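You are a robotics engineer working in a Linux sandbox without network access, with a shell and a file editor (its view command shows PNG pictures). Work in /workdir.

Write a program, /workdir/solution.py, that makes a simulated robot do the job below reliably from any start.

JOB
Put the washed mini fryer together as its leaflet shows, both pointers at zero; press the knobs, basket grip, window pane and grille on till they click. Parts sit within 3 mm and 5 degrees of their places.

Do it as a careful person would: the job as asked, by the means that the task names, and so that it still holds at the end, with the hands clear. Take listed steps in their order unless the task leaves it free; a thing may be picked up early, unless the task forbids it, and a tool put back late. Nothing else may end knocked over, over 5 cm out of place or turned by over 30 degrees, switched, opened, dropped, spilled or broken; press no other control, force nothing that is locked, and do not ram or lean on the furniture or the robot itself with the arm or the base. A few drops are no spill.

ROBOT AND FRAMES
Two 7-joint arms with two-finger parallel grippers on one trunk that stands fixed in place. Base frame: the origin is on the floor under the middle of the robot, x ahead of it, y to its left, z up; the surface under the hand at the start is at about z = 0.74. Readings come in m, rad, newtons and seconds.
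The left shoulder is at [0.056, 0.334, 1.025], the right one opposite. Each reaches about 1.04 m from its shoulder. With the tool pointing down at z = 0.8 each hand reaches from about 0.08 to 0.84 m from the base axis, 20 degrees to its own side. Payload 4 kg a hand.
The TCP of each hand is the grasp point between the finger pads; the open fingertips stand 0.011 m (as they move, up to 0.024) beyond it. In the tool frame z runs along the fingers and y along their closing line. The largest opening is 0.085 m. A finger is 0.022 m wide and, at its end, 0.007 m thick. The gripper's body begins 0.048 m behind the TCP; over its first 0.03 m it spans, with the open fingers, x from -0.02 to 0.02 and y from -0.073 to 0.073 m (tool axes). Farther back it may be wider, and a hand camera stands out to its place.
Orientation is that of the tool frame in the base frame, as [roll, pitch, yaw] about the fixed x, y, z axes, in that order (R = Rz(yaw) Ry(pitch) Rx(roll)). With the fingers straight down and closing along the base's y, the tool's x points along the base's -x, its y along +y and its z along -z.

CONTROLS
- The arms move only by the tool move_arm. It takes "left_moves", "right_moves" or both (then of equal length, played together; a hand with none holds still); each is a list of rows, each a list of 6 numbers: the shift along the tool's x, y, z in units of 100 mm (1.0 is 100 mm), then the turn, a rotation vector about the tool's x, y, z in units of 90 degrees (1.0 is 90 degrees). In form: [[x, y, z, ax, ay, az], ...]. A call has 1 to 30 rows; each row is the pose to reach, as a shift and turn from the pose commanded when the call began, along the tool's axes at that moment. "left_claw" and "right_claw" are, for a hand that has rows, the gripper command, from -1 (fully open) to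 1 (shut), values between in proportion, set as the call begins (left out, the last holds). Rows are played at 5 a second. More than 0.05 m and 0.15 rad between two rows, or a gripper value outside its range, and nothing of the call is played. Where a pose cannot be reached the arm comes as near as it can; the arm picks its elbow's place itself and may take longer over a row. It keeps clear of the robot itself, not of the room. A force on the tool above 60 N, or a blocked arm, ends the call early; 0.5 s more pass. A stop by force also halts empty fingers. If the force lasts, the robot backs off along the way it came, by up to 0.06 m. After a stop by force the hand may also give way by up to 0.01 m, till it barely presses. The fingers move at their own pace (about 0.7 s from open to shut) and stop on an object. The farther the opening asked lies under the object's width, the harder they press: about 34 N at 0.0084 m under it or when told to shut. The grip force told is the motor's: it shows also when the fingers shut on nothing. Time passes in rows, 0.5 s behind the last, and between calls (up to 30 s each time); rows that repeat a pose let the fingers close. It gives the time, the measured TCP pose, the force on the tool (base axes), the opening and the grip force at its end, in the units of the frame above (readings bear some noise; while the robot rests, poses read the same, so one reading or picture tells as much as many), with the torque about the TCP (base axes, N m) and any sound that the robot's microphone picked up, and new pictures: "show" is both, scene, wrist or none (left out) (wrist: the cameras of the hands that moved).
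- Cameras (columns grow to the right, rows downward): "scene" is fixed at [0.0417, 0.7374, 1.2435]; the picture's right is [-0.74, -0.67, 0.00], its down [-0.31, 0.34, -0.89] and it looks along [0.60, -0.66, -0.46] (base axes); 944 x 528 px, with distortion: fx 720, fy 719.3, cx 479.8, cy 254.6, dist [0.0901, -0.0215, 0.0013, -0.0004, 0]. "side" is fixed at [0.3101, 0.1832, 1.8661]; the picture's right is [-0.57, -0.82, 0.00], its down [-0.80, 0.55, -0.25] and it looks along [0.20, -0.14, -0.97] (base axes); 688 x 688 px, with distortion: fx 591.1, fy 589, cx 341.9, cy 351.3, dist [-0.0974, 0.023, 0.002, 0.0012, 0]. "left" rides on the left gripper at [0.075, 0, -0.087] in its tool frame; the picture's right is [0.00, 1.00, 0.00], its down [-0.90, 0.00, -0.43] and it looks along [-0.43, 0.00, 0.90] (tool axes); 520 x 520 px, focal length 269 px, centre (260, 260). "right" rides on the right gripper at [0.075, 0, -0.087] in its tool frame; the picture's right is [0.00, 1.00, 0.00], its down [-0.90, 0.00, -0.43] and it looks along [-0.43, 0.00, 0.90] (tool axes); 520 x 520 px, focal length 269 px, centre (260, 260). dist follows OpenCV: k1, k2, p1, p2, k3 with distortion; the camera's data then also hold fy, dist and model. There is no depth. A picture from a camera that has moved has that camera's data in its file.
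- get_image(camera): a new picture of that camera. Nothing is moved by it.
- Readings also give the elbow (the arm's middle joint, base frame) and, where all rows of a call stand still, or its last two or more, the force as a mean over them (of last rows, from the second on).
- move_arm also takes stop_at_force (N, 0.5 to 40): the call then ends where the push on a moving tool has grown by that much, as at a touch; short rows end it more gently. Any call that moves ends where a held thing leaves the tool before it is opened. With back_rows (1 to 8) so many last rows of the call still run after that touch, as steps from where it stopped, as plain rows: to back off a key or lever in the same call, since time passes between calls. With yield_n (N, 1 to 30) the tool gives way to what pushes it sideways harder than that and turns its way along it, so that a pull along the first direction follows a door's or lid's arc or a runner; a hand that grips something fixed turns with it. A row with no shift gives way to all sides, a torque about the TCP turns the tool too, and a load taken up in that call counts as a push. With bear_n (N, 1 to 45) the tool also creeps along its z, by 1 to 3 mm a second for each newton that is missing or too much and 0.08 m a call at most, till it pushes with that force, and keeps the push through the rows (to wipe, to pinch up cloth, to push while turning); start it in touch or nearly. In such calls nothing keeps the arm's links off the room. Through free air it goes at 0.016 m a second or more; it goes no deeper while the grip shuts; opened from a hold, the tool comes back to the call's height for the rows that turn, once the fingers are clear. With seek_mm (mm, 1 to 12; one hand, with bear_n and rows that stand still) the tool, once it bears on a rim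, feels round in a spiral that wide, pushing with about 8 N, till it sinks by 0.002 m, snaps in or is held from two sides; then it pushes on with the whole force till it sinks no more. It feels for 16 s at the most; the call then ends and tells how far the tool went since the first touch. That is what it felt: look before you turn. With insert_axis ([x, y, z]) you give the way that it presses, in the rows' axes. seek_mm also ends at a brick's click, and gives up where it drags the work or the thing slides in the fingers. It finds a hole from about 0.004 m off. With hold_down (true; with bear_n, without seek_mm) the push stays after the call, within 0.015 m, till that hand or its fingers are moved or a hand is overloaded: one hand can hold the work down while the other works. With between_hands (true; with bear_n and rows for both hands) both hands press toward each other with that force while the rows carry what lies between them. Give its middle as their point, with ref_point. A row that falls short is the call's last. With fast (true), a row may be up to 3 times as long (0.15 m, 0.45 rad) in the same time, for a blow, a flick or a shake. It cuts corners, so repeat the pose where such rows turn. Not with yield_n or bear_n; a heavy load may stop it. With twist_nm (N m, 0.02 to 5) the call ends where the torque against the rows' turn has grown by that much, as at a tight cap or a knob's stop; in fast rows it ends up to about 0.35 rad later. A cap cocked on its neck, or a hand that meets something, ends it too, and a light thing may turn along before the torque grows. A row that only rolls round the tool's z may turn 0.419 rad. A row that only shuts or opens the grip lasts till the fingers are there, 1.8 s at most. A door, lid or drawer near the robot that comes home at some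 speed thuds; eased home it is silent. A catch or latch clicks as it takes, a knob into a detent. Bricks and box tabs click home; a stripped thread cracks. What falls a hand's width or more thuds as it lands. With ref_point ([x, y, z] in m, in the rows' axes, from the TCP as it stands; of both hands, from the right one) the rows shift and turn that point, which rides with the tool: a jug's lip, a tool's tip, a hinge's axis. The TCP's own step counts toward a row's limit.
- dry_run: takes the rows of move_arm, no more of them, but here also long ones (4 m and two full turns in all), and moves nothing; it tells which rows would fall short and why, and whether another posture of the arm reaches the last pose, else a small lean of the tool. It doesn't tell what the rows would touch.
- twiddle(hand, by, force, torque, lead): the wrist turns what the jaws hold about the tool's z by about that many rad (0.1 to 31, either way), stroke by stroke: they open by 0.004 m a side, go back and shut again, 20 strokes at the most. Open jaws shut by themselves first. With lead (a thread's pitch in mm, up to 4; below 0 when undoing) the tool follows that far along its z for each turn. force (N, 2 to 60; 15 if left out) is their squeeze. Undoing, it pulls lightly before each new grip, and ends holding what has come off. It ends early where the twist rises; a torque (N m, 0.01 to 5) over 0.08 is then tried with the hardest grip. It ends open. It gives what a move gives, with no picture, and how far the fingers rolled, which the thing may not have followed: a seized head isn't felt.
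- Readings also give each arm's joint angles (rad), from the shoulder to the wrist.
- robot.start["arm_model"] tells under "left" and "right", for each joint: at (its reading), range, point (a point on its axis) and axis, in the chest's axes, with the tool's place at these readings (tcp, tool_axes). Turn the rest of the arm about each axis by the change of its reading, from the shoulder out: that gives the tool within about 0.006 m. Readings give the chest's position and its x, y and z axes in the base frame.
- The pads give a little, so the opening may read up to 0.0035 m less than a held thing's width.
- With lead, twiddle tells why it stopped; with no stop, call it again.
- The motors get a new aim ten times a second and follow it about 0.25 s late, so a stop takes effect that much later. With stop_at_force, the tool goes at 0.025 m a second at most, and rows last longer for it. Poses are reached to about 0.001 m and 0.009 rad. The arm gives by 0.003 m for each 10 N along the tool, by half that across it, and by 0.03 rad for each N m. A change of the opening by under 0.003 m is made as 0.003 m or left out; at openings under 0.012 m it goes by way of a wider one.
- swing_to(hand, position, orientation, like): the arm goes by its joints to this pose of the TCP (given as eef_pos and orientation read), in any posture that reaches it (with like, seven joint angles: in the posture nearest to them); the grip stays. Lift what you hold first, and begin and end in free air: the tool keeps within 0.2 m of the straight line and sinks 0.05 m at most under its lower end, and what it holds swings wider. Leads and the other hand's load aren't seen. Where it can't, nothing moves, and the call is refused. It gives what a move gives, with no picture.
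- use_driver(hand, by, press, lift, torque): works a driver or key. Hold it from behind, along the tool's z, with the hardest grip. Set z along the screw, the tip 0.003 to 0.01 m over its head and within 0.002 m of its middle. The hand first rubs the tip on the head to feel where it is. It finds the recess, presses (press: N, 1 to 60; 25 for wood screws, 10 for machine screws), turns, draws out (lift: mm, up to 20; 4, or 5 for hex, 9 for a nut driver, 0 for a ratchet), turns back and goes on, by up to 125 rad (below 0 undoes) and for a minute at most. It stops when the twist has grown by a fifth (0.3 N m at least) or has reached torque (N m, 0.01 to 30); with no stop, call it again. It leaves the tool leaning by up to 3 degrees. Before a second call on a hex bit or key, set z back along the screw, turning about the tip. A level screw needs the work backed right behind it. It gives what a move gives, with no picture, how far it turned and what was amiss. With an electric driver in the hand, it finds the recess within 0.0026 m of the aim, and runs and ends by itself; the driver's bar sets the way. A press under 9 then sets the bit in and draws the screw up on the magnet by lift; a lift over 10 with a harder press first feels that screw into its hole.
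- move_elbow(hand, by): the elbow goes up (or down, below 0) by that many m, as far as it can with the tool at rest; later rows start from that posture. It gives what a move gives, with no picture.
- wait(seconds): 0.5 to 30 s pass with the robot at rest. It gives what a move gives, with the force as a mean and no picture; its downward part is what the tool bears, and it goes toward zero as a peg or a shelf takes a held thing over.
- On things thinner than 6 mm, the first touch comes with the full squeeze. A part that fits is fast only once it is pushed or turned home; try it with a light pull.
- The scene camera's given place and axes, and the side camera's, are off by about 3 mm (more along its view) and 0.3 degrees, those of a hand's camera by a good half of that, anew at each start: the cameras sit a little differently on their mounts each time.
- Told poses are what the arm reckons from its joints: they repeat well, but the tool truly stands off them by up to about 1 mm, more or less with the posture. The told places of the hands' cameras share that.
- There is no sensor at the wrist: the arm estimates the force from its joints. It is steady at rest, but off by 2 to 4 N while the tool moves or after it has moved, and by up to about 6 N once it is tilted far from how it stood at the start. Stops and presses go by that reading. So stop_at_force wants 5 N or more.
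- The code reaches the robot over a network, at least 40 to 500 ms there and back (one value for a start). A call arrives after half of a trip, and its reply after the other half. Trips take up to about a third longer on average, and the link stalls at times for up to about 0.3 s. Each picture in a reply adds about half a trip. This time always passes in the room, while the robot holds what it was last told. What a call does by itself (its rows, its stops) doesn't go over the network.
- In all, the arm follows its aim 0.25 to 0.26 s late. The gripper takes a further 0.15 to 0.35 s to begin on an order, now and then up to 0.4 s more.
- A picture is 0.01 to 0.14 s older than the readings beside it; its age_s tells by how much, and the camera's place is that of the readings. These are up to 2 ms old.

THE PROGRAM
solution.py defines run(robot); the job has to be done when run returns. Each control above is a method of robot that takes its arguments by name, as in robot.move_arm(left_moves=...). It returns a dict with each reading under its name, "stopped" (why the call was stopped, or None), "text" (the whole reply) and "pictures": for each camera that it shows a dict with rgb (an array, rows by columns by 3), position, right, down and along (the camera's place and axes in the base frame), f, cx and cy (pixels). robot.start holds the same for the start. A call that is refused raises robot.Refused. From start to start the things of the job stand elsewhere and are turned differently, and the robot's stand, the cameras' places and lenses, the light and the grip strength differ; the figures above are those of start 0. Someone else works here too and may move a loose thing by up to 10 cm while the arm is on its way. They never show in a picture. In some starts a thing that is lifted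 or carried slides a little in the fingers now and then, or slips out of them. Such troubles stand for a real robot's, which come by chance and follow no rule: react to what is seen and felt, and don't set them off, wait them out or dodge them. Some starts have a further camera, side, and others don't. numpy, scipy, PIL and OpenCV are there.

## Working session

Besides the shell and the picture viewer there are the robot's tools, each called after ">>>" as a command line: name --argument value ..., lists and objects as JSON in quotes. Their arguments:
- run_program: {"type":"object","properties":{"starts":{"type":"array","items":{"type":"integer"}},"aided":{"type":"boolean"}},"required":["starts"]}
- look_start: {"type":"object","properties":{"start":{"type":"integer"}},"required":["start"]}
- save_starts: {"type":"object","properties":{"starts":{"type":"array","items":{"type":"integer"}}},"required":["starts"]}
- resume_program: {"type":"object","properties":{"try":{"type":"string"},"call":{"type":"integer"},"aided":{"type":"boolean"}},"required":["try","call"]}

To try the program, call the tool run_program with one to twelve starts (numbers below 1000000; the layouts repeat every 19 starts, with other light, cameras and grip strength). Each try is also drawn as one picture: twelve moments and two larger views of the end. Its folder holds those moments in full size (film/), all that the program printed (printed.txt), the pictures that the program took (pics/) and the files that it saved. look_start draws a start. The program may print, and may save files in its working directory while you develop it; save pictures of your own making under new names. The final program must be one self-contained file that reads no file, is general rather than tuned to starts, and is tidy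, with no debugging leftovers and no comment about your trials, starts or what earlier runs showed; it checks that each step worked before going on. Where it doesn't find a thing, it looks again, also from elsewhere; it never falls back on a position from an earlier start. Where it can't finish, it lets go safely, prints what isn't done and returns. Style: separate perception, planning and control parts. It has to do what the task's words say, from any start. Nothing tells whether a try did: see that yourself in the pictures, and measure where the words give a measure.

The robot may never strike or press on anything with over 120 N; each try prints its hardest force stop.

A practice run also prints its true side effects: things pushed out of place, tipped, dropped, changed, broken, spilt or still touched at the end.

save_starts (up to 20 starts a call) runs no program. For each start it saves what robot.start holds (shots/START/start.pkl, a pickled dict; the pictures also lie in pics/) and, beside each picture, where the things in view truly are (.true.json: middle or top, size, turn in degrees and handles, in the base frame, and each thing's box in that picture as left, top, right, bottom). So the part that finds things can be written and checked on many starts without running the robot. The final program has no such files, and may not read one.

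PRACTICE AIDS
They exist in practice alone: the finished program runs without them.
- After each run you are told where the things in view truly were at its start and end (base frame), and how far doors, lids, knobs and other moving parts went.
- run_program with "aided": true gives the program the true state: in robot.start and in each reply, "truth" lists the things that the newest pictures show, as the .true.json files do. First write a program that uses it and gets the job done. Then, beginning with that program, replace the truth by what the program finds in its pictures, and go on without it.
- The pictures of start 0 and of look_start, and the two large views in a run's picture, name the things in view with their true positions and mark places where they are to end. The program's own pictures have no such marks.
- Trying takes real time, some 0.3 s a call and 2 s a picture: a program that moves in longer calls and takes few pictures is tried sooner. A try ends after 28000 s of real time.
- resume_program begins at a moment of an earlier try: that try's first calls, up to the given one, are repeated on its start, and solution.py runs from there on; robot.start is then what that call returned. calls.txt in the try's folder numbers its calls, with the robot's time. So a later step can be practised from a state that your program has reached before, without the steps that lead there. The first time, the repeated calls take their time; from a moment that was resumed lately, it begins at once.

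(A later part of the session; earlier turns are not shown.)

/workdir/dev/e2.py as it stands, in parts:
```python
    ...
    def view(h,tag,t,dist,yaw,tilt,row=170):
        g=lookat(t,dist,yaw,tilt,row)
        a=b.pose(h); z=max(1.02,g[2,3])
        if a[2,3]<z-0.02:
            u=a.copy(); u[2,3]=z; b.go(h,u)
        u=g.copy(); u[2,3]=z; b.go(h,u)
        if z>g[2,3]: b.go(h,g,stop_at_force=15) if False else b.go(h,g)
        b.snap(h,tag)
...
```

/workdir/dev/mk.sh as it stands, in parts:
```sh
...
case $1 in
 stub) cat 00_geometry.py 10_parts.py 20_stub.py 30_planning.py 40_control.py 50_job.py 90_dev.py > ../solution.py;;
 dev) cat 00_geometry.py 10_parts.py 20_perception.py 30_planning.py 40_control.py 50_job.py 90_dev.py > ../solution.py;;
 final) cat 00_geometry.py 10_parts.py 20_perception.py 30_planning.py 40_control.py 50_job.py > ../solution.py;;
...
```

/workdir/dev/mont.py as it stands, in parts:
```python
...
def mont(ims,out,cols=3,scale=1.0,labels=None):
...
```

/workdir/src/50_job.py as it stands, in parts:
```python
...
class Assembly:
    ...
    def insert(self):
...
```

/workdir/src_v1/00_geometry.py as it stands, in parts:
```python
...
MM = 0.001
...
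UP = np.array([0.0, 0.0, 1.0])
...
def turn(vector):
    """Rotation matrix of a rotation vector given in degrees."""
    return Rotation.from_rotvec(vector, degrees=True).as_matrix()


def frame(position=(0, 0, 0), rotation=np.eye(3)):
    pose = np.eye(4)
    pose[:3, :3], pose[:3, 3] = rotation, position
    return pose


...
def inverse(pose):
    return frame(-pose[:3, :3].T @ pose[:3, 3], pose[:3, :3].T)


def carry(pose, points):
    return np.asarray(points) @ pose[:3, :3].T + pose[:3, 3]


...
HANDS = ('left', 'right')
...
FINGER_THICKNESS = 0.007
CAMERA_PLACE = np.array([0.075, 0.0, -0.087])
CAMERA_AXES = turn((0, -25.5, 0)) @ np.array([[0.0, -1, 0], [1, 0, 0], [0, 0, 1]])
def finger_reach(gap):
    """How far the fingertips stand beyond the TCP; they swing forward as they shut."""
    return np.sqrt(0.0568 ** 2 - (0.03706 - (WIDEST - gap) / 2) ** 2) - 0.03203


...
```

View /workdir/v/m.png

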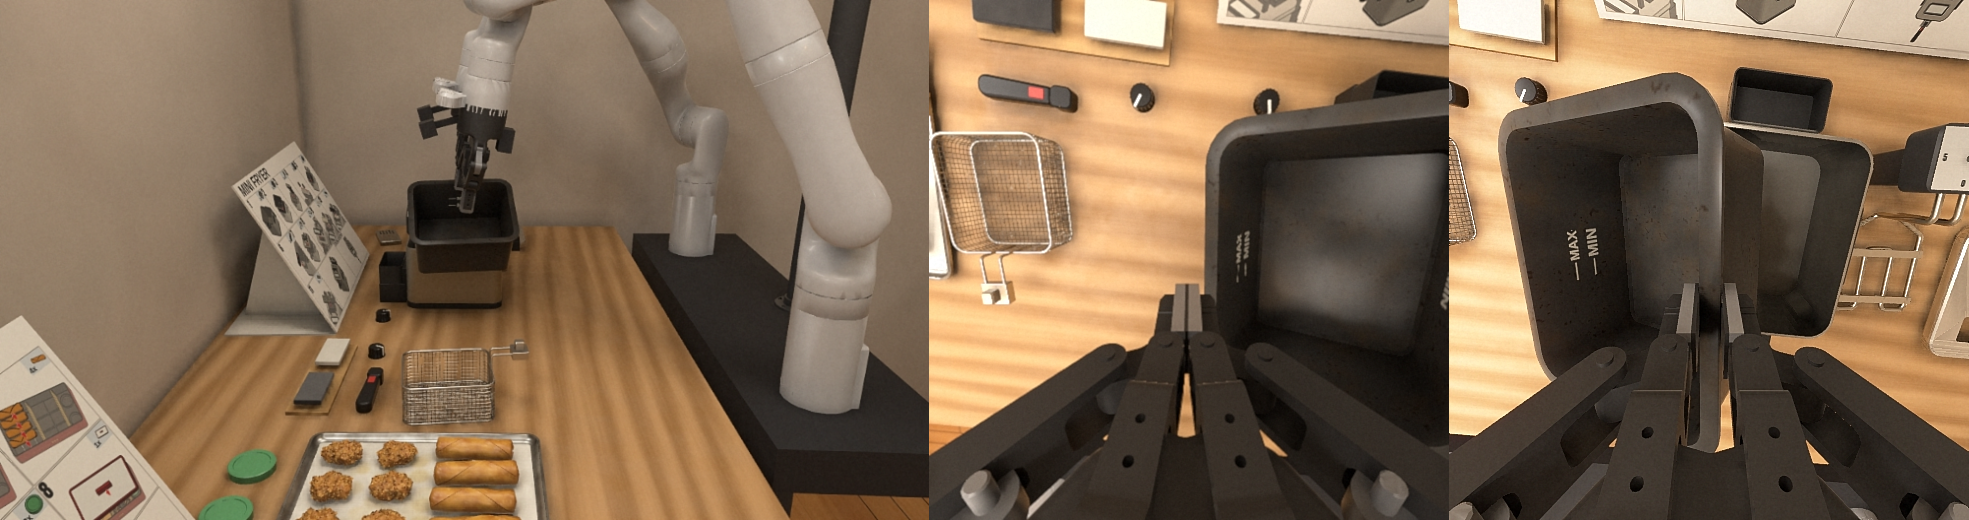

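```bash
cd /workdir; ls runs/014_start20/pics | grep png | tr '\n' ' ' | cut -c1-900; echo; python - <<'EOF'
import pickle
S=pickle.load(open('runs/014_start20/shots.pkl','rb'))
print([s['n'] for s in S]); print(S[0].keys()); print(S[5]['truth'][0])
EOF
cat runs/014_start20/pics/$(ls runs/014_start20/pics | grep json | head -1); ls runs/014_start20/pics | wc -l
```

```text
000_left.png 000_right.png 000_scene.png 000_side.png 005_left.png 006_right.png 008_left.png 010_left.png 014_right.png 017_right.png 019_right.png 022_right.png 026_left.png 030_left.png 031_right.png 036_left.png 037_right.png 040_left.png 041_right.png 051_right.png 053_right.png 056_right.png 061_right.png 064_right.png 073_right.png 077_left.png 079_left.png 084_left.png 087_left.png 097_right.png 101_left.png 103_left.png 108_left.png 111_left.png 122_right.png 125_left.png 128_left.png 132_left.png 136_left.png 144_right.png 147_left.png 150_left.png 154_left.png 159_left.png 170_right.png 172_right.png 175_right.png 179_right.png 182_right.png 189_right.png 191_right.png 194_right.png 198_right.png 201_right.png 210_right.png 213_left.png 216_left.png 220_left.png 223_left.png 231_right.png 234_left.png 236_left.png 241_left.png 244_left.png 251_right.png 254_right.png 256_right

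[3, 4, 6, 8, 11, 13, 15, 17, 20, 23, 24, 28, 29, 32, 33, 40, 42, 44, 48, 51, 57, 60, 62, 66, 69, 77, 80, 82, 86, 89, 98, 101, 103, 107, 110, 117, 120, 122, 126, 130, 140, 142, 144, 148, 151, 157, 159, 161, 165, 168, 176, 179, 181, 185, 188, 195, 198, 200, 204, 207, 214, 216, 218, 222, 225, 233]
dict_keys(['position', 'right', 'down', 'along', 'f', 'cx', 'cy', 'age_s', 'truth', 'n', 'hand', 'gap', 'why', 'part', 'tool', 'aim', 'poses', 'hold'])
{'name': 'enamel oil pan', 'centre': [0.599, 0.148, 0.786], 'size': [0.158, 0.188, 0.092], 'yaw': -91.0, 'tilt': 0, 'foot_top_z': [0.74, 0.832]}
{"position": [0.434, 0.3659, 1.1009], "right": [0.0002, 1.0, 0.0006], "down": [0.9024, -0.0005, 0.431], "along": [0.431, 0.0004, -0.9024], "f": 268.8, "cx": 260.0, "cy": 260.0, "age_s": 0.033}140
```

```bash
cd /workdir; cat > dev/data.py <<'EOF'
import pickle,glob,cv2,numpy as np,os
def load(run,rgb=True):
    d=run if '/' in run else f'/workdir/runs/{run}'
    S=pickle.load(open(d+'/shots.pkl','rb'))
    F=[f for f in sorted(glob.glob(d+'/pics/*.png'),key=lambda f:int(os.path.basename(f).split('_')[0])) if not os.path.basename(f).startswith('000')]
    if 'rgb' not in S[0]:
        F=F[len(F)-len(S):] if len(F)>len(S) else F
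        for s,f in zip(S,F):
            assert s['hand'] in os.path.basename(f),(f,s['hand']); s['file']=f; s['run']=os.path.basename(d)
    return S
def rgb(s):
    return s['rgb'] if 'rgb' in s else cv2.imread(s['file'])[:,:,::-1].copy()
EOF
python - <<'EOF'
import sys; sys.path.insert(0,'dev')
from data import *; from mont import mont
out=[];lab=[]
for r,names in (('014_start20',('basket','cover')),('014_start31',('heating unit','basket'))):
    S=load(r)
    for nm in names:
        L=[s for s in S if s['part']==nm and s['hold']][:2]
        out+=[rgb(s)[:440] for s in L]; lab+=[f"{r[-2:]} {nm} {s['n']}" for s in L]
mont(out,'v/m.png',4,0.85,lab)
EOF
```

```text
(no output)
```

View /workdir/v/m.png

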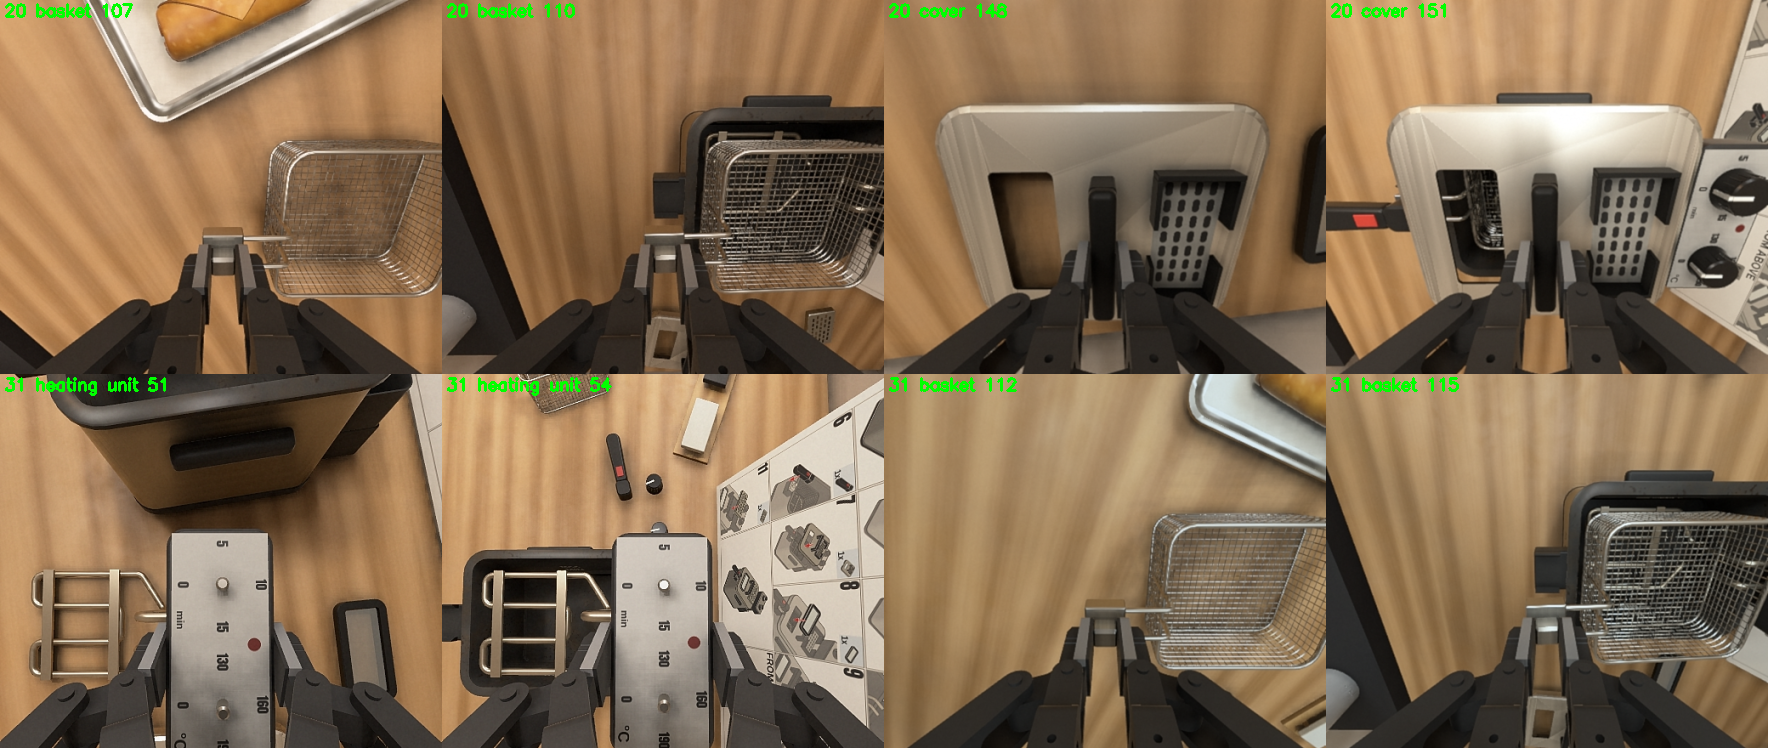

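```bash
cd /workdir; grep -H "w 0.082" runs/01[124]*/log.txt | cut -c6-130; grep -H -A6 "w 0.082" runs/01[124]*/log.txt | grep -E "grip<take" | cut -c6-130; grep -H "w 0.038" runs/014*/log.txt | awk '{print $1,$5,$7,$8,$9,$10,$11,$12,$13,$14,$15}' | cut -c6-90 | head -30; python - <<'EOF'
import sys; sys.path.insert(0,'dev')
from data import *; from mont import mont
S=load('014_start21')
out=[rgb(s)[:440] for s in S[-2:]]
S=load('014_start28'); L=[s for s in S if s['part']=='charcoal filter pad'][:4]
out+=[rgb(s)[:440] for s in L]
mont(out,'v/m.png',3,1.1)
EOF
```

```text
014_start21/log.txt:  TAKE ('left',) spin -176 lean [15.  1.] w 0.082 (0.8400 0.2500 0.7525 y4.0 t0.0) -> (0.7000 0.2600 0.74
014_start25/log.txt:  TAKE ('left',) spin 151 lean [ 9. -5.] w 0.082 (0.8020 0.2450 0.7525 y-29.0 t0.0) -> (0.7000 0.2600 0.7
014_start25/log.txt:  TAKE ('left',) spin 151 lean [ 17. -10.] w 0.082 (0.8580 0.3460 0.7525 y-29.0 t0.0) -> (0.7000 0.3000 0
014_start28/log.txt:  TAKE ('left',) spin -169 lean [10.  2.] w 0.082 (0.8130 0.2600 0.7525 y11.0 t0.0) -> (0.7000 0.2600 0.7
014_start34/log.txt:  TAKE ('left',) spin 178 lean [10. -0.] w 0.082 (0.8090 0.2510 0.7525 y-2.0 t0.0) -> (0.7000 0.2600 0.74
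014_start34/log.txt:  TAKE ('left',) spin 178 lean [10. -0.] w 0.082 (0.8130 0.3660 0.7525 y-2.0 t0.0) -> (0.7000 0.3000 0.74
014_start21/log.txt-188 351 grip<take<take  l [0.8372, 0.2495, 0.7713] n1 F[-2.3, 1.2, 7.3] g67.6/37  
014_start25/log.txt-196 368 grip<take<take  l [0.7996, 0.2462, 0.764] n1 F[1.4, -0.1, -2.5] g82.4/42  
014_start25/log.txt-229 423 grip<take<take  l [0.8536, 0.3484, 0.765] n1 F[-0.1, 1.0, -2.7] g82.4/41  
014_start28/log.txt-185 339 grip<take<take  l [0.8105, 0.2593, 0.764] n1 F[0.8, 0.0, -0.5] g82.4/32  
014_start34/log.txt-216 375 grip<take<take  l [0.8069, 0.2509, 0.7634] n1 F[0.2, 0.7, 0.8] g82.3/31  
014_start34/log.txt-248 426 grip<take<take  l [0.8111, 0.3664, 0.7641] n1 F[0.5, -0.7, 0.1] g82.3/31  
014_start20/log.txt: -88 [ 3. -5.] w 0.038 (0.7780 0.2410 0.7525 y2.0
014_start20/log.txt: -88 [ 3. -5.] w 0.038 (0.7730 0.3560 0.7525 y2.0
014_start22/log.txt: -87 [3. 0.] w 0.038 (0.7800 0.2580 0.7525 y3.0 t0.0)
014_start22/log.txt: -87 [ 3. -5.] w 0.038 (0.7740 0.3730 0.7525 y3.0
014_start24/log.txt: -93 [ 3. -5.] w 0.038 (0.7850 0.2770 0.7525 y-3.0
014_start24/log.txt: -93 [ 6. -0.] w 0.038 (0.7910 0.3920 0.7525 y-3.0
014_start25/log.txt: -90 [-0. -5.] w 0.038 (0.7010 0.2610 0.7400 y0.0 t0.0)
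014_start25/log.txt: -90 [ 3. -5.] w 0.038 (0.7000 0.3000 0.7400 y0.0
014_start26/log.txt: -99 [ 2. -5.] w 0.038 (0.7770 0.2660 0.7525 y-9.0
014_start26/log.txt: -99 [ 6. -1.] w 0.038 (0.7960 0.3790 0.7525 y-9.0
014_start28/log.txt: -90 [ 3. -5.] w 0.038 (0.7000 0.2600 0.7400 y0.0
014_start28/log.txt: -79 [6. 1.] w 0.038 (0.7910 0.3730 0.7525 y11.0 t0.0)
014_start29/log.txt: -87 [ 3. -5.] w 0.038 (0.7790 0.2320 0.7525 y3.0
014_start29/log.txt: -87 [ 3. -5.] w 0.038 (0.7730 0.3470 0.7525 y3.0
014_start31/log.txt: -108 [ 3. -1.] w 0.038 (0.7780 0.2540 0.7525 y-18.0
014_start31/log.txt: -90 [ 3. -5.] w 0.038 (0.7000 0.2590 0.7400 y0.0
014_start32/log.txt: -94 [ 3. -5.] w 0.038 (0.7840 0.2670 0.7525 y-4.0
014_start32/log.txt: -94 [ 6. -0.] w 0.038 (0.7930 0.3820 0.7525 y-4.0
014_start33/log.txt: -97 [ 2. -5.] w 0.038 (0.7740 0.2530 0.7525 y-7.0
014_start33/log.txt: -97 [ 6. -1.] w 0.038 (0.7880 0.3680 0.7525 y-7.0
014_start34/log.txt: -90 [ 3. -5.] w 0.038 (0.6990 0.2600 0.7400 y0.0
014_start34/log.txt: -90 [ 3. -5.] w 0.038 (0.6990 0.2990 0.7400 y0.0
```

View /workdir/v/m.png

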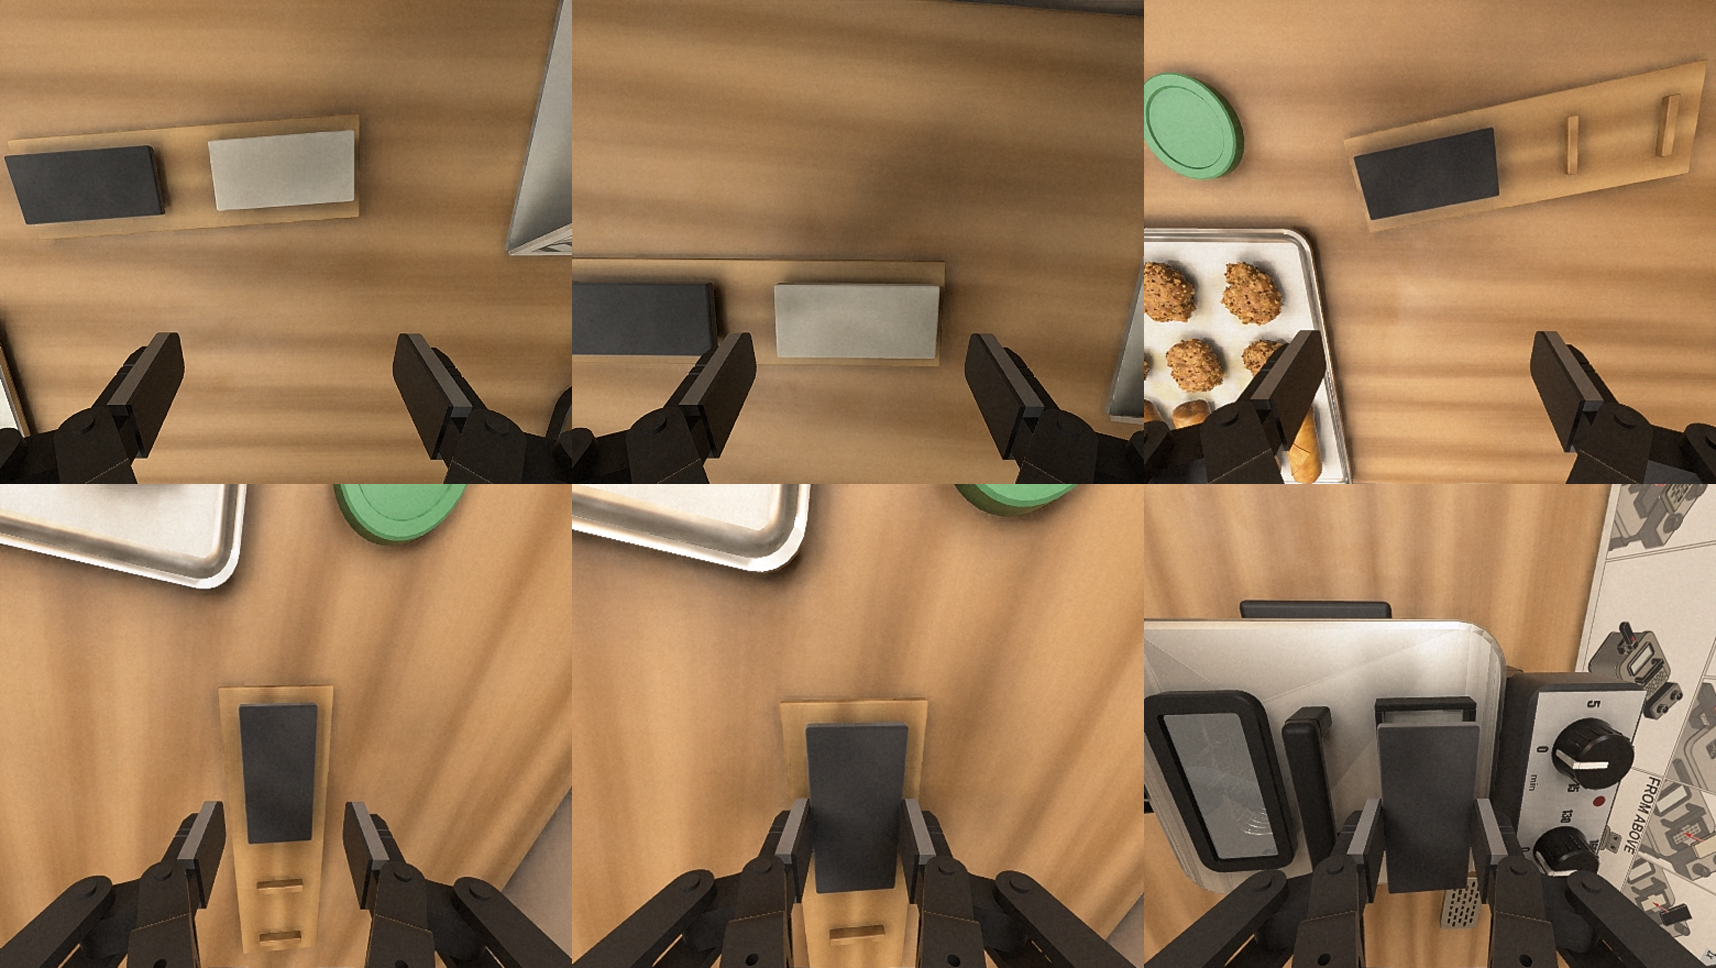

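```bash
cd /workdir; python - <<'EOF'
import sys; sys.path.insert(0,'dev')
from data import *; from mont import mont
import glob,json
for d in sorted(glob.glob('runs/01[24]*')):
    S=load(d); print(d[5:],[(s['f'],s['cx'],s['cy'],s.get('dist'),rgb(s).shape[:2],np.round(rgb(s)[100:250].reshape(-1,3).mean(0)).tolist()) for s in S[:2]])
out=[]
for r in ('014_start20','014_start21','014_start29'):
    S=load(r); out+=[rgb(S[0])[270:430,80:200],rgb(S[1])[270:430,320:440]]
out=[(255*(o/255.)**0.7).astype(np.uint8) for o in out]
mont(out,'v/m.png',6,2.6)
EOF
```

```text
012_start23 [(268.8, 260.0, 260.0, None, (520, 520), [181.0, 142.0, 103.0]), (268.8, 260.0, 260.0, None, (520, 520), [157.0, 125.0, 95.0])]
012_start27 [(268.8, 260.0, 260.0, None, (520, 520), [150.0, 118.0, 89.0]), (268.8, 260.0, 260.0, None, (520, 520), [178.0, 148.0, 118.0])]
012_start30 [(268.8, 260.0, 260.0, None, (520, 520), [174.0, 135.0, 96.0]), (268.8, 260.0, 260.0, None, (520, 520), [169.0, 133.0, 99.0])]
012_start35 [(268.8, 260.0, 260.0, None, (520, 520), [158.0, 135.0, 103.0]), (268.8, 260.0, 260.0, None, (520, 520), [176.0, 145.0, 112.0])]
014_start20 [(268.8, 260.0, 260.0, None, (520, 520), [174.0, 133.0, 94.0]), (268.8, 260.0, 260.0, None, (520, 520), [168.0, 137.0, 106.0])]
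014_start21 [(268.8, 260.0, 260.0, None, (520, 520), [158.0, 127.0, 92.0]), (268.8, 260.0, 260.0, None, (520, 520), [140.0, 115.0, 90.0])]
014_start22 [(268.8, 260.0, 260.0, None, (520, 520), [192.0, 155.0, 115.0]), (268.8, 260.0, 260.0, None, (520, 520), [193.0, 159.0, 122.0])]
014_start24 [(268.8, 260.0, 260.0, None, (520, 520), [157.0, 126.0, 95.0]), (268.8, 260.0, 260.0, None, (520, 520), [193.0, 156.0, 121.0])]
014_start25 [(268.8, 260.0, 260.0, None, (520, 520), [165.0, 130.0, 93.0]), (268.8, 260.0, 260.0, None, (520, 520), [144.0, 117.0, 88.0])]
014_start26 [(268.8, 260.0, 260.0, None, (520, 520), [162.0, 130.0, 96.0]), (268.8, 260.0, 260.0, None, (520, 520), [180.0, 143.0, 110.0])]
014_start28 [(268.8, 260.0, 260.0, None, (520, 520), [167.0, 134.0, 100.0]), (268.8, 260.0, 260.0, None, (520, 520), [152.0, 122.0, 93.0])]
014_start29 [(268.8, 260.0, 260.0, None, (520, 520), [152.0, 123.0, 92.0]), (268.8, 260.0, 260.0, None, (520, 520), [171.0, 137.0, 105.0])]
014_start31 [(268.8, 260.0, 260.0, None, (520, 520), [135.0, 118.0, 93.0]), (268.8, 260.0, 260.0, None, (520, 520), [156.0, 127.0, 99.0])]
014_start32 [(268.8, 260.0, 260.0, None, (520, 520), [169.0, 127.0, 91.0]), (268.8, 260.0, 260.0, None, (520, 520), [160.0, 130.0, 103.0])]
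014_start33 [(268.8, 260.0, 260.0, None, (520, 520), [158.0, 130.0, 99.0]), (268.8, 260.0, 260.0, None, (520, 520), [185.0, 155.0, 120.0])]
014_start34 [(268.8, 260.0, 260.0, None, (520, 520), [159.0, 124.0, 92.0]), (268.8, 260.0, 260.0, None, (520, 520), [170.0, 142.0, 111.0])]
```

View /workdir/v/m.png

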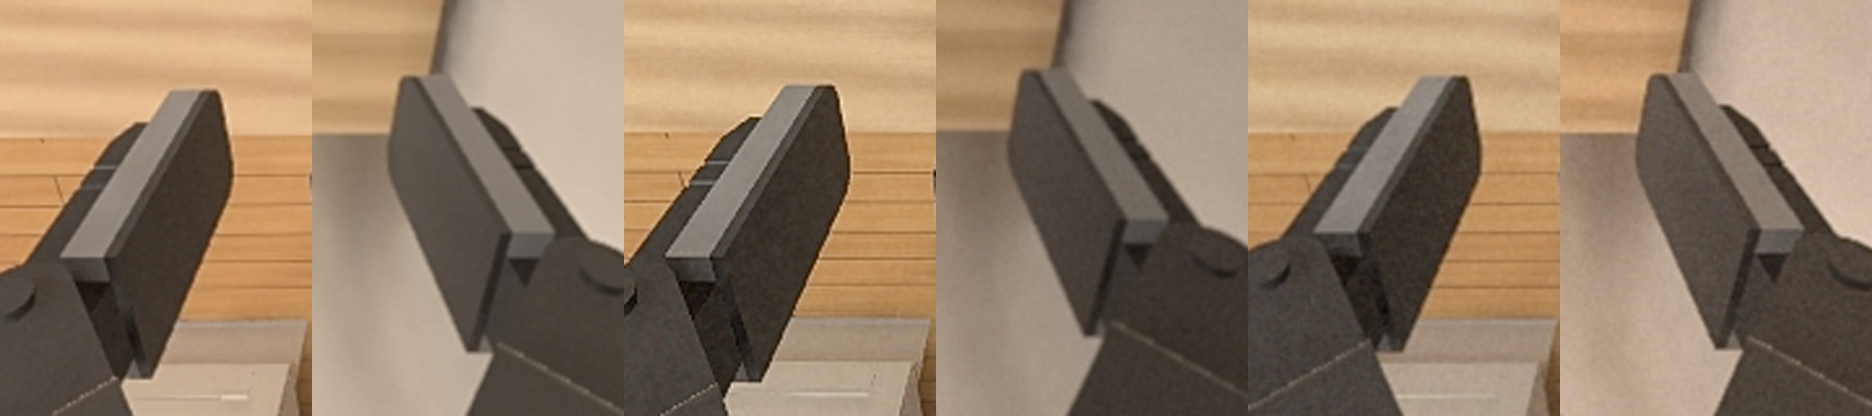

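```bash
cd /workdir; cat > src/15_shapes.py <<'EOF'

# ======================================================================================
# Perception: what the parts look like
# ======================================================================================

DARK, ANY, LIGHT = -1, 0, 1


@dataclass(frozen=True)
class Block:
    """An upright block with rounded corners; one without height is a mark on a face."""
    x: float
    y: float
    length: float
    breadth: float
    radius: float
    bottom: float
    top: float
    tone: int = DARK        # how it stands out from what lies round it
    flare: float = 0.0      # how much farther out its sides stand at the bottom
    wall: float = 0.0       # the width of its rim, if it is open at the top
    hole: int = None        # how the opening stands out from the rim, if it does
    crease: int = None      # how the top stands out from the sides, if it does
    stance: tuple = (0, 0, 0)   # a turn about the middle of its bottom

    @property
    def pose(self):
        return frame(np.array([self.x, self.y, self.bottom]) * MM, turn(self.stance))

    def ring(self, height, out=0.0):
        """The corners of its outline at a height over its bottom, anticlockwise."""
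        radius = max(self.radius + out, 0.01)
        reach = np.array([self.length, self.breadth]) / 2 + out - radius
        arc = np.linspace(0, 90, 7 if self.radius > 3 else 2)
        return np.array([(*(reach * signs + radius * np.array([np.cos(a), np.sin(a)])), height)
                         for quarter, signs in enumerate(((1, 1), (-1, 1), (-1, -1), (1, -1)))
                         for a in np.radians(90 * quarter + arc)]) * MM

    def edges(self):
        """Start, end, the normals of the two faces that meet there and its tone as outline and as crease."""
        height = self.top - self.bottom
        top, bottom, inner = self.ring(height), self.ring(0, self.flare), self.ring(height, -self.wall)
        sides = np.cross(np.roll(top, -1, axis=0) - top, top - bottom if height else UP)
        sides /= np.maximum(np.linalg.norm(sides, axis=1, keepdims=True), 1e-12)
        real = np.flatnonzero(np.linalg.norm(sides, axis=1) > 0.5)
        for this, following in zip(real, np.roll(real, -1)):
            end = (this + 1) % len(top)
            yield top[this], top[end], UP, sides[this] * bool(height), self.tone, self.crease
            if height:
                yield bottom[this], bottom[end], sides[this], -UP, self.tone, None
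                yield bottom[end], top[end], sides[this], sides[following], self.tone, None
            if self.hole is not None:
                yield inner[this], inner[end], UP, 0 * UP, self.hole, None

    def span(self, starts, eye, inset):
        """The shares of their way between which lines from `starts` to `eye` run inside it."""
        around = np.array([(np.cos(a), np.sin(a), 0) for a in np.radians(range(0, 360, 45))])
        normals = np.vstack([around, UP, -UP])
        reach = np.array([self.length, self.breadth, 0]) / 2 - self.radius
        limits = np.append(abs(around) @ reach + self.radius + self.flare / 2 - inset,
                           (self.top - self.bottom + inset, 0)) * MM
        slopes = (eye - starts) @ normals.T
        shares = (limits - starts @ normals.T) / np.where(abs(slopes) < 1e-9, 1e-9, slopes)
        return (np.where(slopes <= -1e-9, shares, 0).max(axis=1), np.where(slopes > -1e-9, shares, 1).min(axis=1))

    def hides(self, points, eye):
        """Which of the points, given in its part's frame, it hides from the eye."""
        into = inverse(self.pose)
        starts, eye = carry(into, points), carry(into, eye)
        enter, leave = self.span(starts, eye, 0.0)
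        hidden = (leave - enter) * np.linalg.norm(eye - starts, axis=1) > 1.5 * MM
        if self.wall:
            first, last = self.span(starts, eye, self.wall)
            hidden &= (first > enter + 0.002) | (last < leave - 0.002)
        return hidden


class Shape:
    """A thing's blocks, and points along their edges."""

    def __init__(self, spacing, *blocks):
        self.blocks = blocks
        rows = []
        for owner, block in enumerate(blocks):
            axes = block.pose[:3, :3]
            for start, end, first, second, tone, crease in block.edges():
                length = np.linalg.norm(end - start) / MM
                count = int(np.ceil(length / spacing - 0.02))
                for share in (np.arange(count) + 0.5) / max(count, 1) if tone is not None else ():
                    rows.append((carry(block.pose, start + share * (end - start)), axes @ (end - start) / length / MM,
                                 axes @ first, axes @ second, tone, crease is not None, crease or ANY,
                                 length / count / spacing, owner))
        (self.points, self.tangents, self.first, self.second, self.tones, self.creased, self.crease_tones,
         self.weights, self.owners) = map(np.array, zip(*rows))

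    def facing(self, eye):
        """The edge points that show to an eye: their numbers, tangents (inside on the left) and tones."""
        sight = eye - self.points
        first, second = (np.einsum('ij,ij->i', normals, sight) > 0 for normals in (self.first, self.second))
        shown = np.flatnonzero((first != second) | first & self.creased)
        tones = np.where(first & second, self.crease_tones, self.tones)
        return shown, self.tangents[shown] * np.where(first[shown], 1, -1)[:, None], tones[shown]

    def hides(self, points, eye, owners=-1):
        hidden = np.zeros(len(points), bool)
        for index, block in enumerate(self.blocks):
            if block.top > block.bottom:
                hidden |= block.hides(points, eye) & (owners != index)
        return hidden

    def hulls(self):
        return [carry(block.pose, np.vstack([block.ring(0, block.flare), block.ring(block.top - block.bottom)]))
                for block in self.blocks if block.top > block.bottom]

EOF
cat > src/20_perception.py <<'EOF'

# ======================================================================================
# Perception: pictures
# ======================================================================================

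TOLD_MOUNT = frame(CAMERA_PLACE, CAMERA_AXES)


class Picture:
    """A hand camera's picture with its true place, its edges and what the hand hides in it."""

    def __init__(self, raw, mount, gap):
        self.tool = frame(raw['position'], np.column_stack([raw['right'], raw['down'], raw['along']])) @ inverse(TOLD_MOUNT)
        self.camera = self.tool @ mount
        self.focal, self.centre = raw['f'], np.array([raw['cx'], raw['cy']]) - 0.5
        self.rgb = np.asarray(raw['rgb'], np.float32)
        red, green, blue = cv2.split(self.rgb)
        self.layers = cv2.merge([(red + green + blue) / 3, 0.7 * (red - 1.12 * blue)])     # lightness, woodiness
        self.masked = np.zeros(red.shape, np.uint8)
        if gap is not None:
            self.mask(self.tool, finger_hulls(gap))

    @property
    def eye(self):
        return self.camera[:3, 3]

    def pixels(self, points):
        local = carry(inverse(self.camera), points)
        return local[..., :2] / np.maximum(local[..., 2:], 0.005) * self.focal + self.centre

    def mask(self, pose, hulls):
        for hull in hulls:
            outline = cv2.convexHull(np.round(self.pixels(carry(pose, hull))).astype(np.int32))
            cv2.fillConvexPoly(self.masked, outline, 1)
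            cv2.polylines(self.masked, [outline], True, 1, 5)

    def shows(self, pixels):
        inside = np.all((pixels > 4) & (pixels < np.array(self.masked.shape[::-1]) - 5), axis=-1)
        column, row = np.where(inside[..., None], pixels, 0).astype(int).T
        return inside & (self.masked[row, column] == 0).T

    def outward(self, points, tangents):
        """The pixels of edge points and the directions there that lead out of the thing."""
        pixels = self.pixels(points)
        along = self.pixels(points + 0.001 * tangents) - pixels
        return pixels, along[:, ::-1] * (-1, 1) / np.maximum(np.linalg.norm(along, axis=1, keepdims=True), 1e-9)

    def nearest_edges(self, pixels, normals, tones, reach):
        """For each pixel, how far along its normal a fitting edge lies, and how clear that is (0 to 1)."""
        steps = np.arange(-reach - 3, reach + 3.1, 0.5)
        profile = 0
        for aside in (-1.2, 0, 1.2):
            spots = (pixels + aside * normals[:, ::-1] * (-1, 1))[:, None] + steps[:, None] * normals[:, None]
            profile += cv2.remap(self.layers, spots.astype(np.float32), None, cv2.INTER_LINEAR, None, cv2.BORDER_REPLICATE) / 3
        slopes = 2 * ndimage.gaussian_filter1d(profile, 1.3, axis=1, order=1, mode='nearest')
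        strength = edge_strength(slopes[..., 0], slopes[..., 1], tones[:, None])
        before, here, after = strength[:, :-2], strength[:, 1:-1], strength[:, 2:]
        offsets = steps[1:-1] + 0.25 * (before - after) / np.minimum(before - 2 * here + after, -1e-6)
        contrast = here / (profile[:, 1:-1, 0] + 30)
        clear = (here > before) & (here >= after) & (abs(offsets) < reach + 0.5)
        clear = clear * contrast ** 2 / (contrast ** 2 + FAINT ** 2)
        best = np.argmax(clear * contrast ** 0.3 / (1 + (offsets / reach) ** 2), axis=1)
        chosen = np.arange(len(pixels)), best
        return np.where(clear[chosen] > 0, offsets[chosen], 0), clear[chosen]


FAINT = 0.035


def edge_strength(lighter, woodier, tones):
    """How much a change of lightness and colour, going outward, looks like the edge of a thing of that tone."""
    return np.hypot(np.where(tones == ANY, lighter, np.maximum(-tones * lighter, 0)), np.maximum(woodier, 0))


def finger_hulls(gap):
    tip, half = finger_reach(gap), gap / 2
    hulls = [np.array(list(product((-0.03, 0.022), (-0.075, 0.075), (-0.048, -0.07))))]
    for side in (-1, 1):
        hulls += [np.array(list(product((-0.011, 0.011), side * (half + np.array([0, 0.008])), (tip, tip - 0.038)))),
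                  np.array([(x, side * y, z) for x in (-0.013, 0.013) for y, z in (
                      (half + 0.012, tip - 0.012), (half + 0.002, tip - 0.036), (half + 0.002, -0.05), (half + 0.022, tip - 0.036))]),
                  np.array([(x, side * y, z) for x in (-0.02, 0.02) for y, z in (
                      (half + 0.002, tip - 0.042), (half + 0.02, tip - 0.034), (0.005, -0.07), (0.075, -0.06), (half + 0.035, tip - 0.05))])]
    return hulls


# ======================================================================================
# Perception: fitting
# ======================================================================================

@dataclass
class Sighting:
    pose: np.ndarray
    support: float          # the share of the edges in view that were found
    seen: float             # the share of the edges that face the camera and are in view


def edges_in_view(shape, pose, picture, others):
    """The shape's edge points that nothing hides: places, tangents, tones and weights."""
    eye = carry(inverse(pose), picture.eye)
    shown, tangents, tones = shape.facing(eye)
    clear = ~shape.hides(shape.points[shown], eye, shape.owners[shown])
    whole = shape.weights[shown][clear].sum()
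    points = carry(pose, shape.points[shown])
    clear &= picture.shows(picture.pixels(points))
    for other, place in others:
        into = inverse(place)
        clear[clear] = ~other.hides(carry(into, points[clear]), carry(into, picture.eye))
    return shape.points[shown][clear], tangents[clear], tones[clear], shape.weights[shown][clear], whole


def refine(shape, pictures, pose, prior, spread, others=(), reaches=(5, 4, 3, 2, 2, 1.5, 1.5), pivot=None):
    """Fit a shape's edges to the pictures, starting from `pose`.

    `spread` tells how far it is likely to be from `prior`: in mm along and degrees about the axes
    of `pivot`, a frame that is the part's own unless it is given.
    """
    pivot = prior if pivot is None else pivot
    stiffness = 1 / (np.array(spread, float) * np.repeat((MM, np.pi / 180), 3)) ** 2
    for turn_number, reach in enumerate(reaches):
        if turn_number in (0, 3):
            views = [(picture, *edges_in_view(shape, pose, picture, others)) for picture in pictures]
            views = [view for view in views if len(view[1]) > 3]
            if not views:
                return Sighting(pose, 0.0, 0.0)
        moved = inverse(pivot) @ pose @ inverse(prior) @ pivot
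        drift = np.concatenate([moved[:3, 3], Rotation.from_matrix(moved[:3, :3]).as_rotvec()])
        matrix, pull, found = np.diag(stiffness), -stiffness * drift, 0.0
        for picture, points, tangents, tones, weights, _ in views:
            placed = carry(pose, points)
            pixels, normals = picture.outward(placed, tangents @ pose[:3, :3].T)
            offsets, clear = picture.nearest_edges(pixels, normals, tones, reach)
            local = carry(inverse(picture.camera), placed)
            slope = np.column_stack([normals, -np.sum(normals * local[:, :2], axis=1) / local[:, 2]])
            slope = (slope * picture.focal / local[:, 2:]) @ picture.camera[:3, :3].T @ pivot[:3, :3]
            rows = np.hstack([slope, np.cross(carry(inverse(pivot), placed) - drift[:3], slope)])
            trust = weights * clear / (1 + (offsets / (0.4 * reach)) ** 2)
            matrix += rows.T @ (rows * trust[:, None])
            pull += rows.T @ (offsets * trust)
            found += np.sum(weights * clear / (1 + offsets ** 4))
        step = np.linalg.solve(matrix, pull)
        moved = frame(drift[:3] + step[:3], turn(np.degrees(step[3:])) @ moved[:3, :3])
        pose = pivot @ moved @ inverse(pivot) @ prior
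    in_view = [view[4].sum() for view in views]
    return Sighting(pose, found / sum(in_view), max(part / view[5] for part, view in zip(in_view, views)))
EOF
cat > dev/vis.py <<'EOF'
import sys; sys.path.insert(0,'/workdir/dev')
from data import *; from mont import mont
import time
def build(files=('00_geometry','10_parts','15_shapes','16_models','20_perception')):
    src=''.join(open(f'/workdir/src/{f}.py').read() for f in files if os.path.exists(f'/workdir/src/{f}.py'))
    open('/workdir/dev/_v%d.py'%os.getpid(),'w').write(src); fn='/workdir/dev/_v%d.py'%os.getpid()
    import linecache; linecache.getlines(fn); c=linecache.cache[fn]; linecache.cache[fn]=(c[0],None,c[2],c[3]); os.remove(fn)
    exec(compile(src,fn,'exec'),globals())
build()
def overlay(pic,items,zoom=2,box=None,gamma=0.7,mask=False,size=None):
    """items: (shape,pose,others). green found, red not"""
    P=[]
    for shape,pose,others in items:
        pts,tan,tones,w,_=edges_in_view(shape,pose,pic,others)
        if len(pts)==0: continue
        px,n=pic.outward(carry(pose,pts),tan@pose[:3,:3].T); o,c=pic.nearest_edges(px,n,tones,1.5); P.append((px,n,o,c))
    if box is None:
        a=np.vstack([p[0] for p in P]) if P else np.array([[0,0],[520,520]]); lo=np.maximum(a.min(0)-14,0).astype(int); hi=np.minimum(a.max(0)+14,520).astype(int); box=(*lo,*hi)
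    x0,y0,x1,y1=box
    if size: zoom=min(size/(x1-x0),size/(y1-y0))
    im=(255*(pic.rgb/255)**gamma).astype(np.uint8)
    if mask: im[pic.masked>0,2]=160
    im=cv2.resize(im[y0:y1,x0:x1],None,fx=zoom,fy=zoom,interpolation=cv2.INTER_CUBIC)
    for px,n,o,c in P:
        for p,oo,cc in zip(px,o,c):
            q=((p-(x0,y0)+0.5)*zoom-0.5)*16
            cv2.circle(im,(int(q[0]),int(q[1])),16,(0,255,0) if cc/(1+oo**4)>0.5 else (255,0,0),-1,cv2.LINE_AA,4)
    return im
EOF
sed -i 's/CAMERA_PLACE = np.array(\[0.075, 0.0, -0.087\])/CAMERA_PLACE = np.array([0.075, 0.0, -0.0872])/' src/00_geometry.py
python - <<'EOF'
import sys; sys.path.insert(0,'dev')
from vis import *
M=[]
for i in range(19):
    s=pickle.load(open(f'shots/{i}/start.pkl','rb'))
    for h in HANDS:
        p=s['pictures'][h]; T=frame(s[h+'_eef_pos'],Rotation.from_euler('xyz',s[h+'_orientation']).as_matrix())
        m=inverse(T)@frame(p['position'],np.column_stack([p['right'],p['down'],p['along']])); M.append([*m[:3,3]*1e3,*Rotation.from_matrix(CAMERA_AXES.T@m[:3,:3]).as_rotvec(degrees=True)])
M=np.array(M); print(M.mean(0).round(3),M.std(0).round(3))
S=load('014_start20'); out=[]
for s in [S[0]]+[x for x in S if x['hold']][0:20:3]:
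    s['rgb']=rgb(s); out.append(overlay(Picture(s,TOLD_MOUNT,s['gap']),[],0.9,(0,200,520,520),mask=True))
mont(out,'v/m.png',4)
EOF
```

```text
[ 7.5147e+01  4.2000e-02 -8.7283e+01  2.7000e-02  2.4000e-02  4.0000e-03] [0.392 0.393 0.172 0.054 0.064 0.06 ]
```

View /workdir/v/m.png

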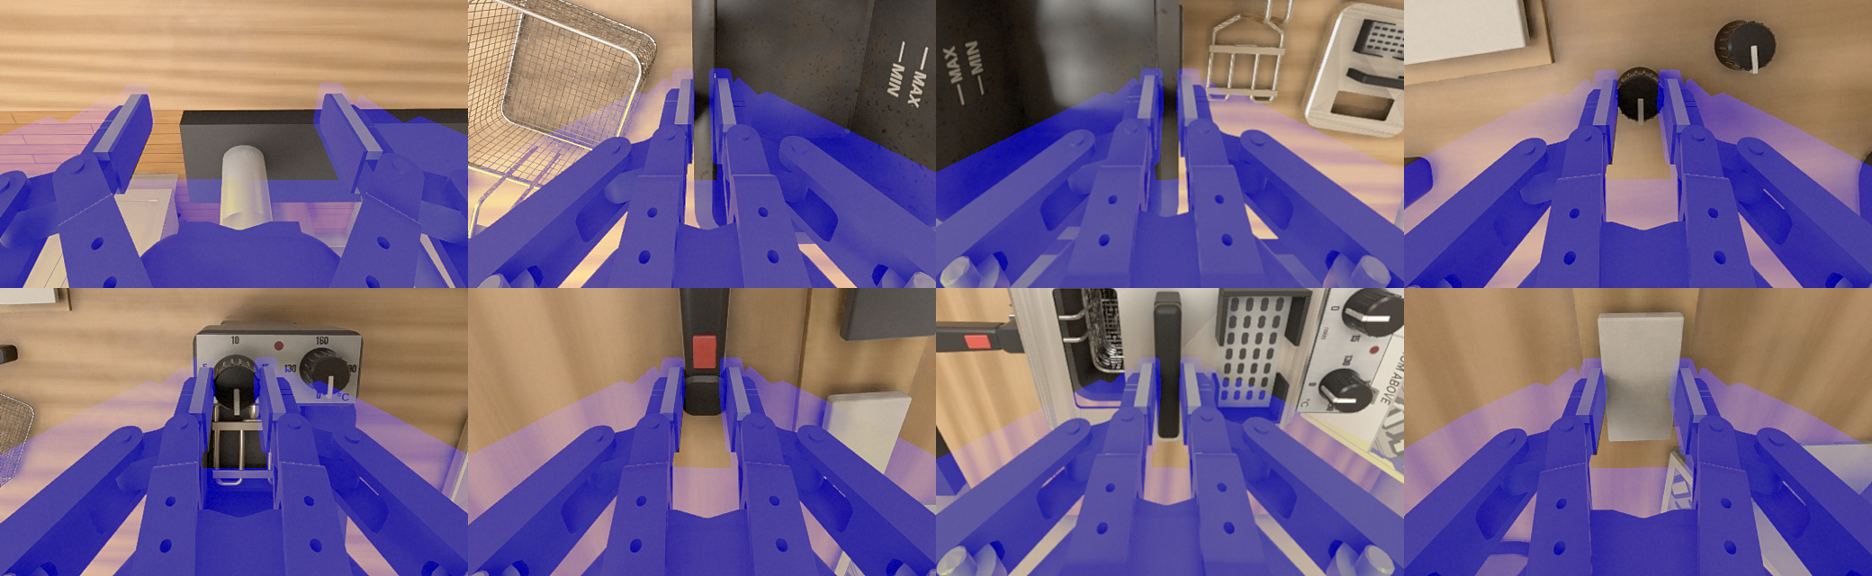

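```bash
cd /workdir; cat > dev/c1.py <<'EOF'
from vis import *
import glob
R=[]
for i in range(19):
    s=pickle.load(open(f'/workdir/shots/{i}/start.pkl','rb'))
    R+=[s['pictures'][h] for h in HANDS]
for d in sorted(glob.glob('/workdir/runs/01[24]*')):
    S=load(d)
    for s in S[:2]: s['rgb']=rgb(s); R.append(s)
def fingers(p):
    yi,yo,tip,rear,far,face=p
    B=[]
    for s in (-1,1):
        B+=[Block((11+far)/2,s*(face+2),11-far,4,0,rear,tip,DARK),
            Block(11.01,s*(yi+yo)/2,tip-rear,yo-yi,0,(tip+rear)/2,(tip+rear)/2,ANY,stance=(0,90,0))]
    return Shape(1.5,*B)
def calib(raw,sh):
    pic=Picture(raw,TOLD_MOUNT,None); T=pic.tool; piv=pic.camera
    best=None
    for d in product((-3,0,3),(-3,0,3),(0,)):
        s=refine(sh,[pic],T@frame(np.array(d)*MM),T,(3,3,3,.2,.2,.2),pivot=piv,reaches=(4,3,2,2,1.5,1.5,1.5))
        if best is None or s.support>best.support: best=s
    return pic,best
if __name__=='__main__':
    sh=fingers((43.8,50,11,-26.5,-11,42.5))
    out=[];D=[]
    for k,r in enumerate(R):
        pic,s=calib(r,sh); m=inverse(s.pose)@pic.camera; D.append([*(m[:3,3]-CAMERA_PLACE)*1e3,*Rotation.from_matrix(m[:3,:3]@CAMERA_AXES.T).as_rotvec(degrees=True),s.support])
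        if k in (0,39,44,51): out.append(overlay(pic,[(sh,s.pose,[])],3.6,(85,285,185,430)))
    D=np.array(D); print(D.mean(0).round(2),D.std(0).round(2),D[:,-1].min()); mont(out,'/workdir/v/m.png',4)
EOF
cd dev; time python c1.py
```

```text
[ 0.67  0.13 -0.35 -0.01 -0.   -0.01  0.41] [1.62 1.26 0.84 0.09 0.04 0.09 0.04] 0.32757235034387766
real	0m12.685s
user	0m12.141s
sys	0m0.257s
```

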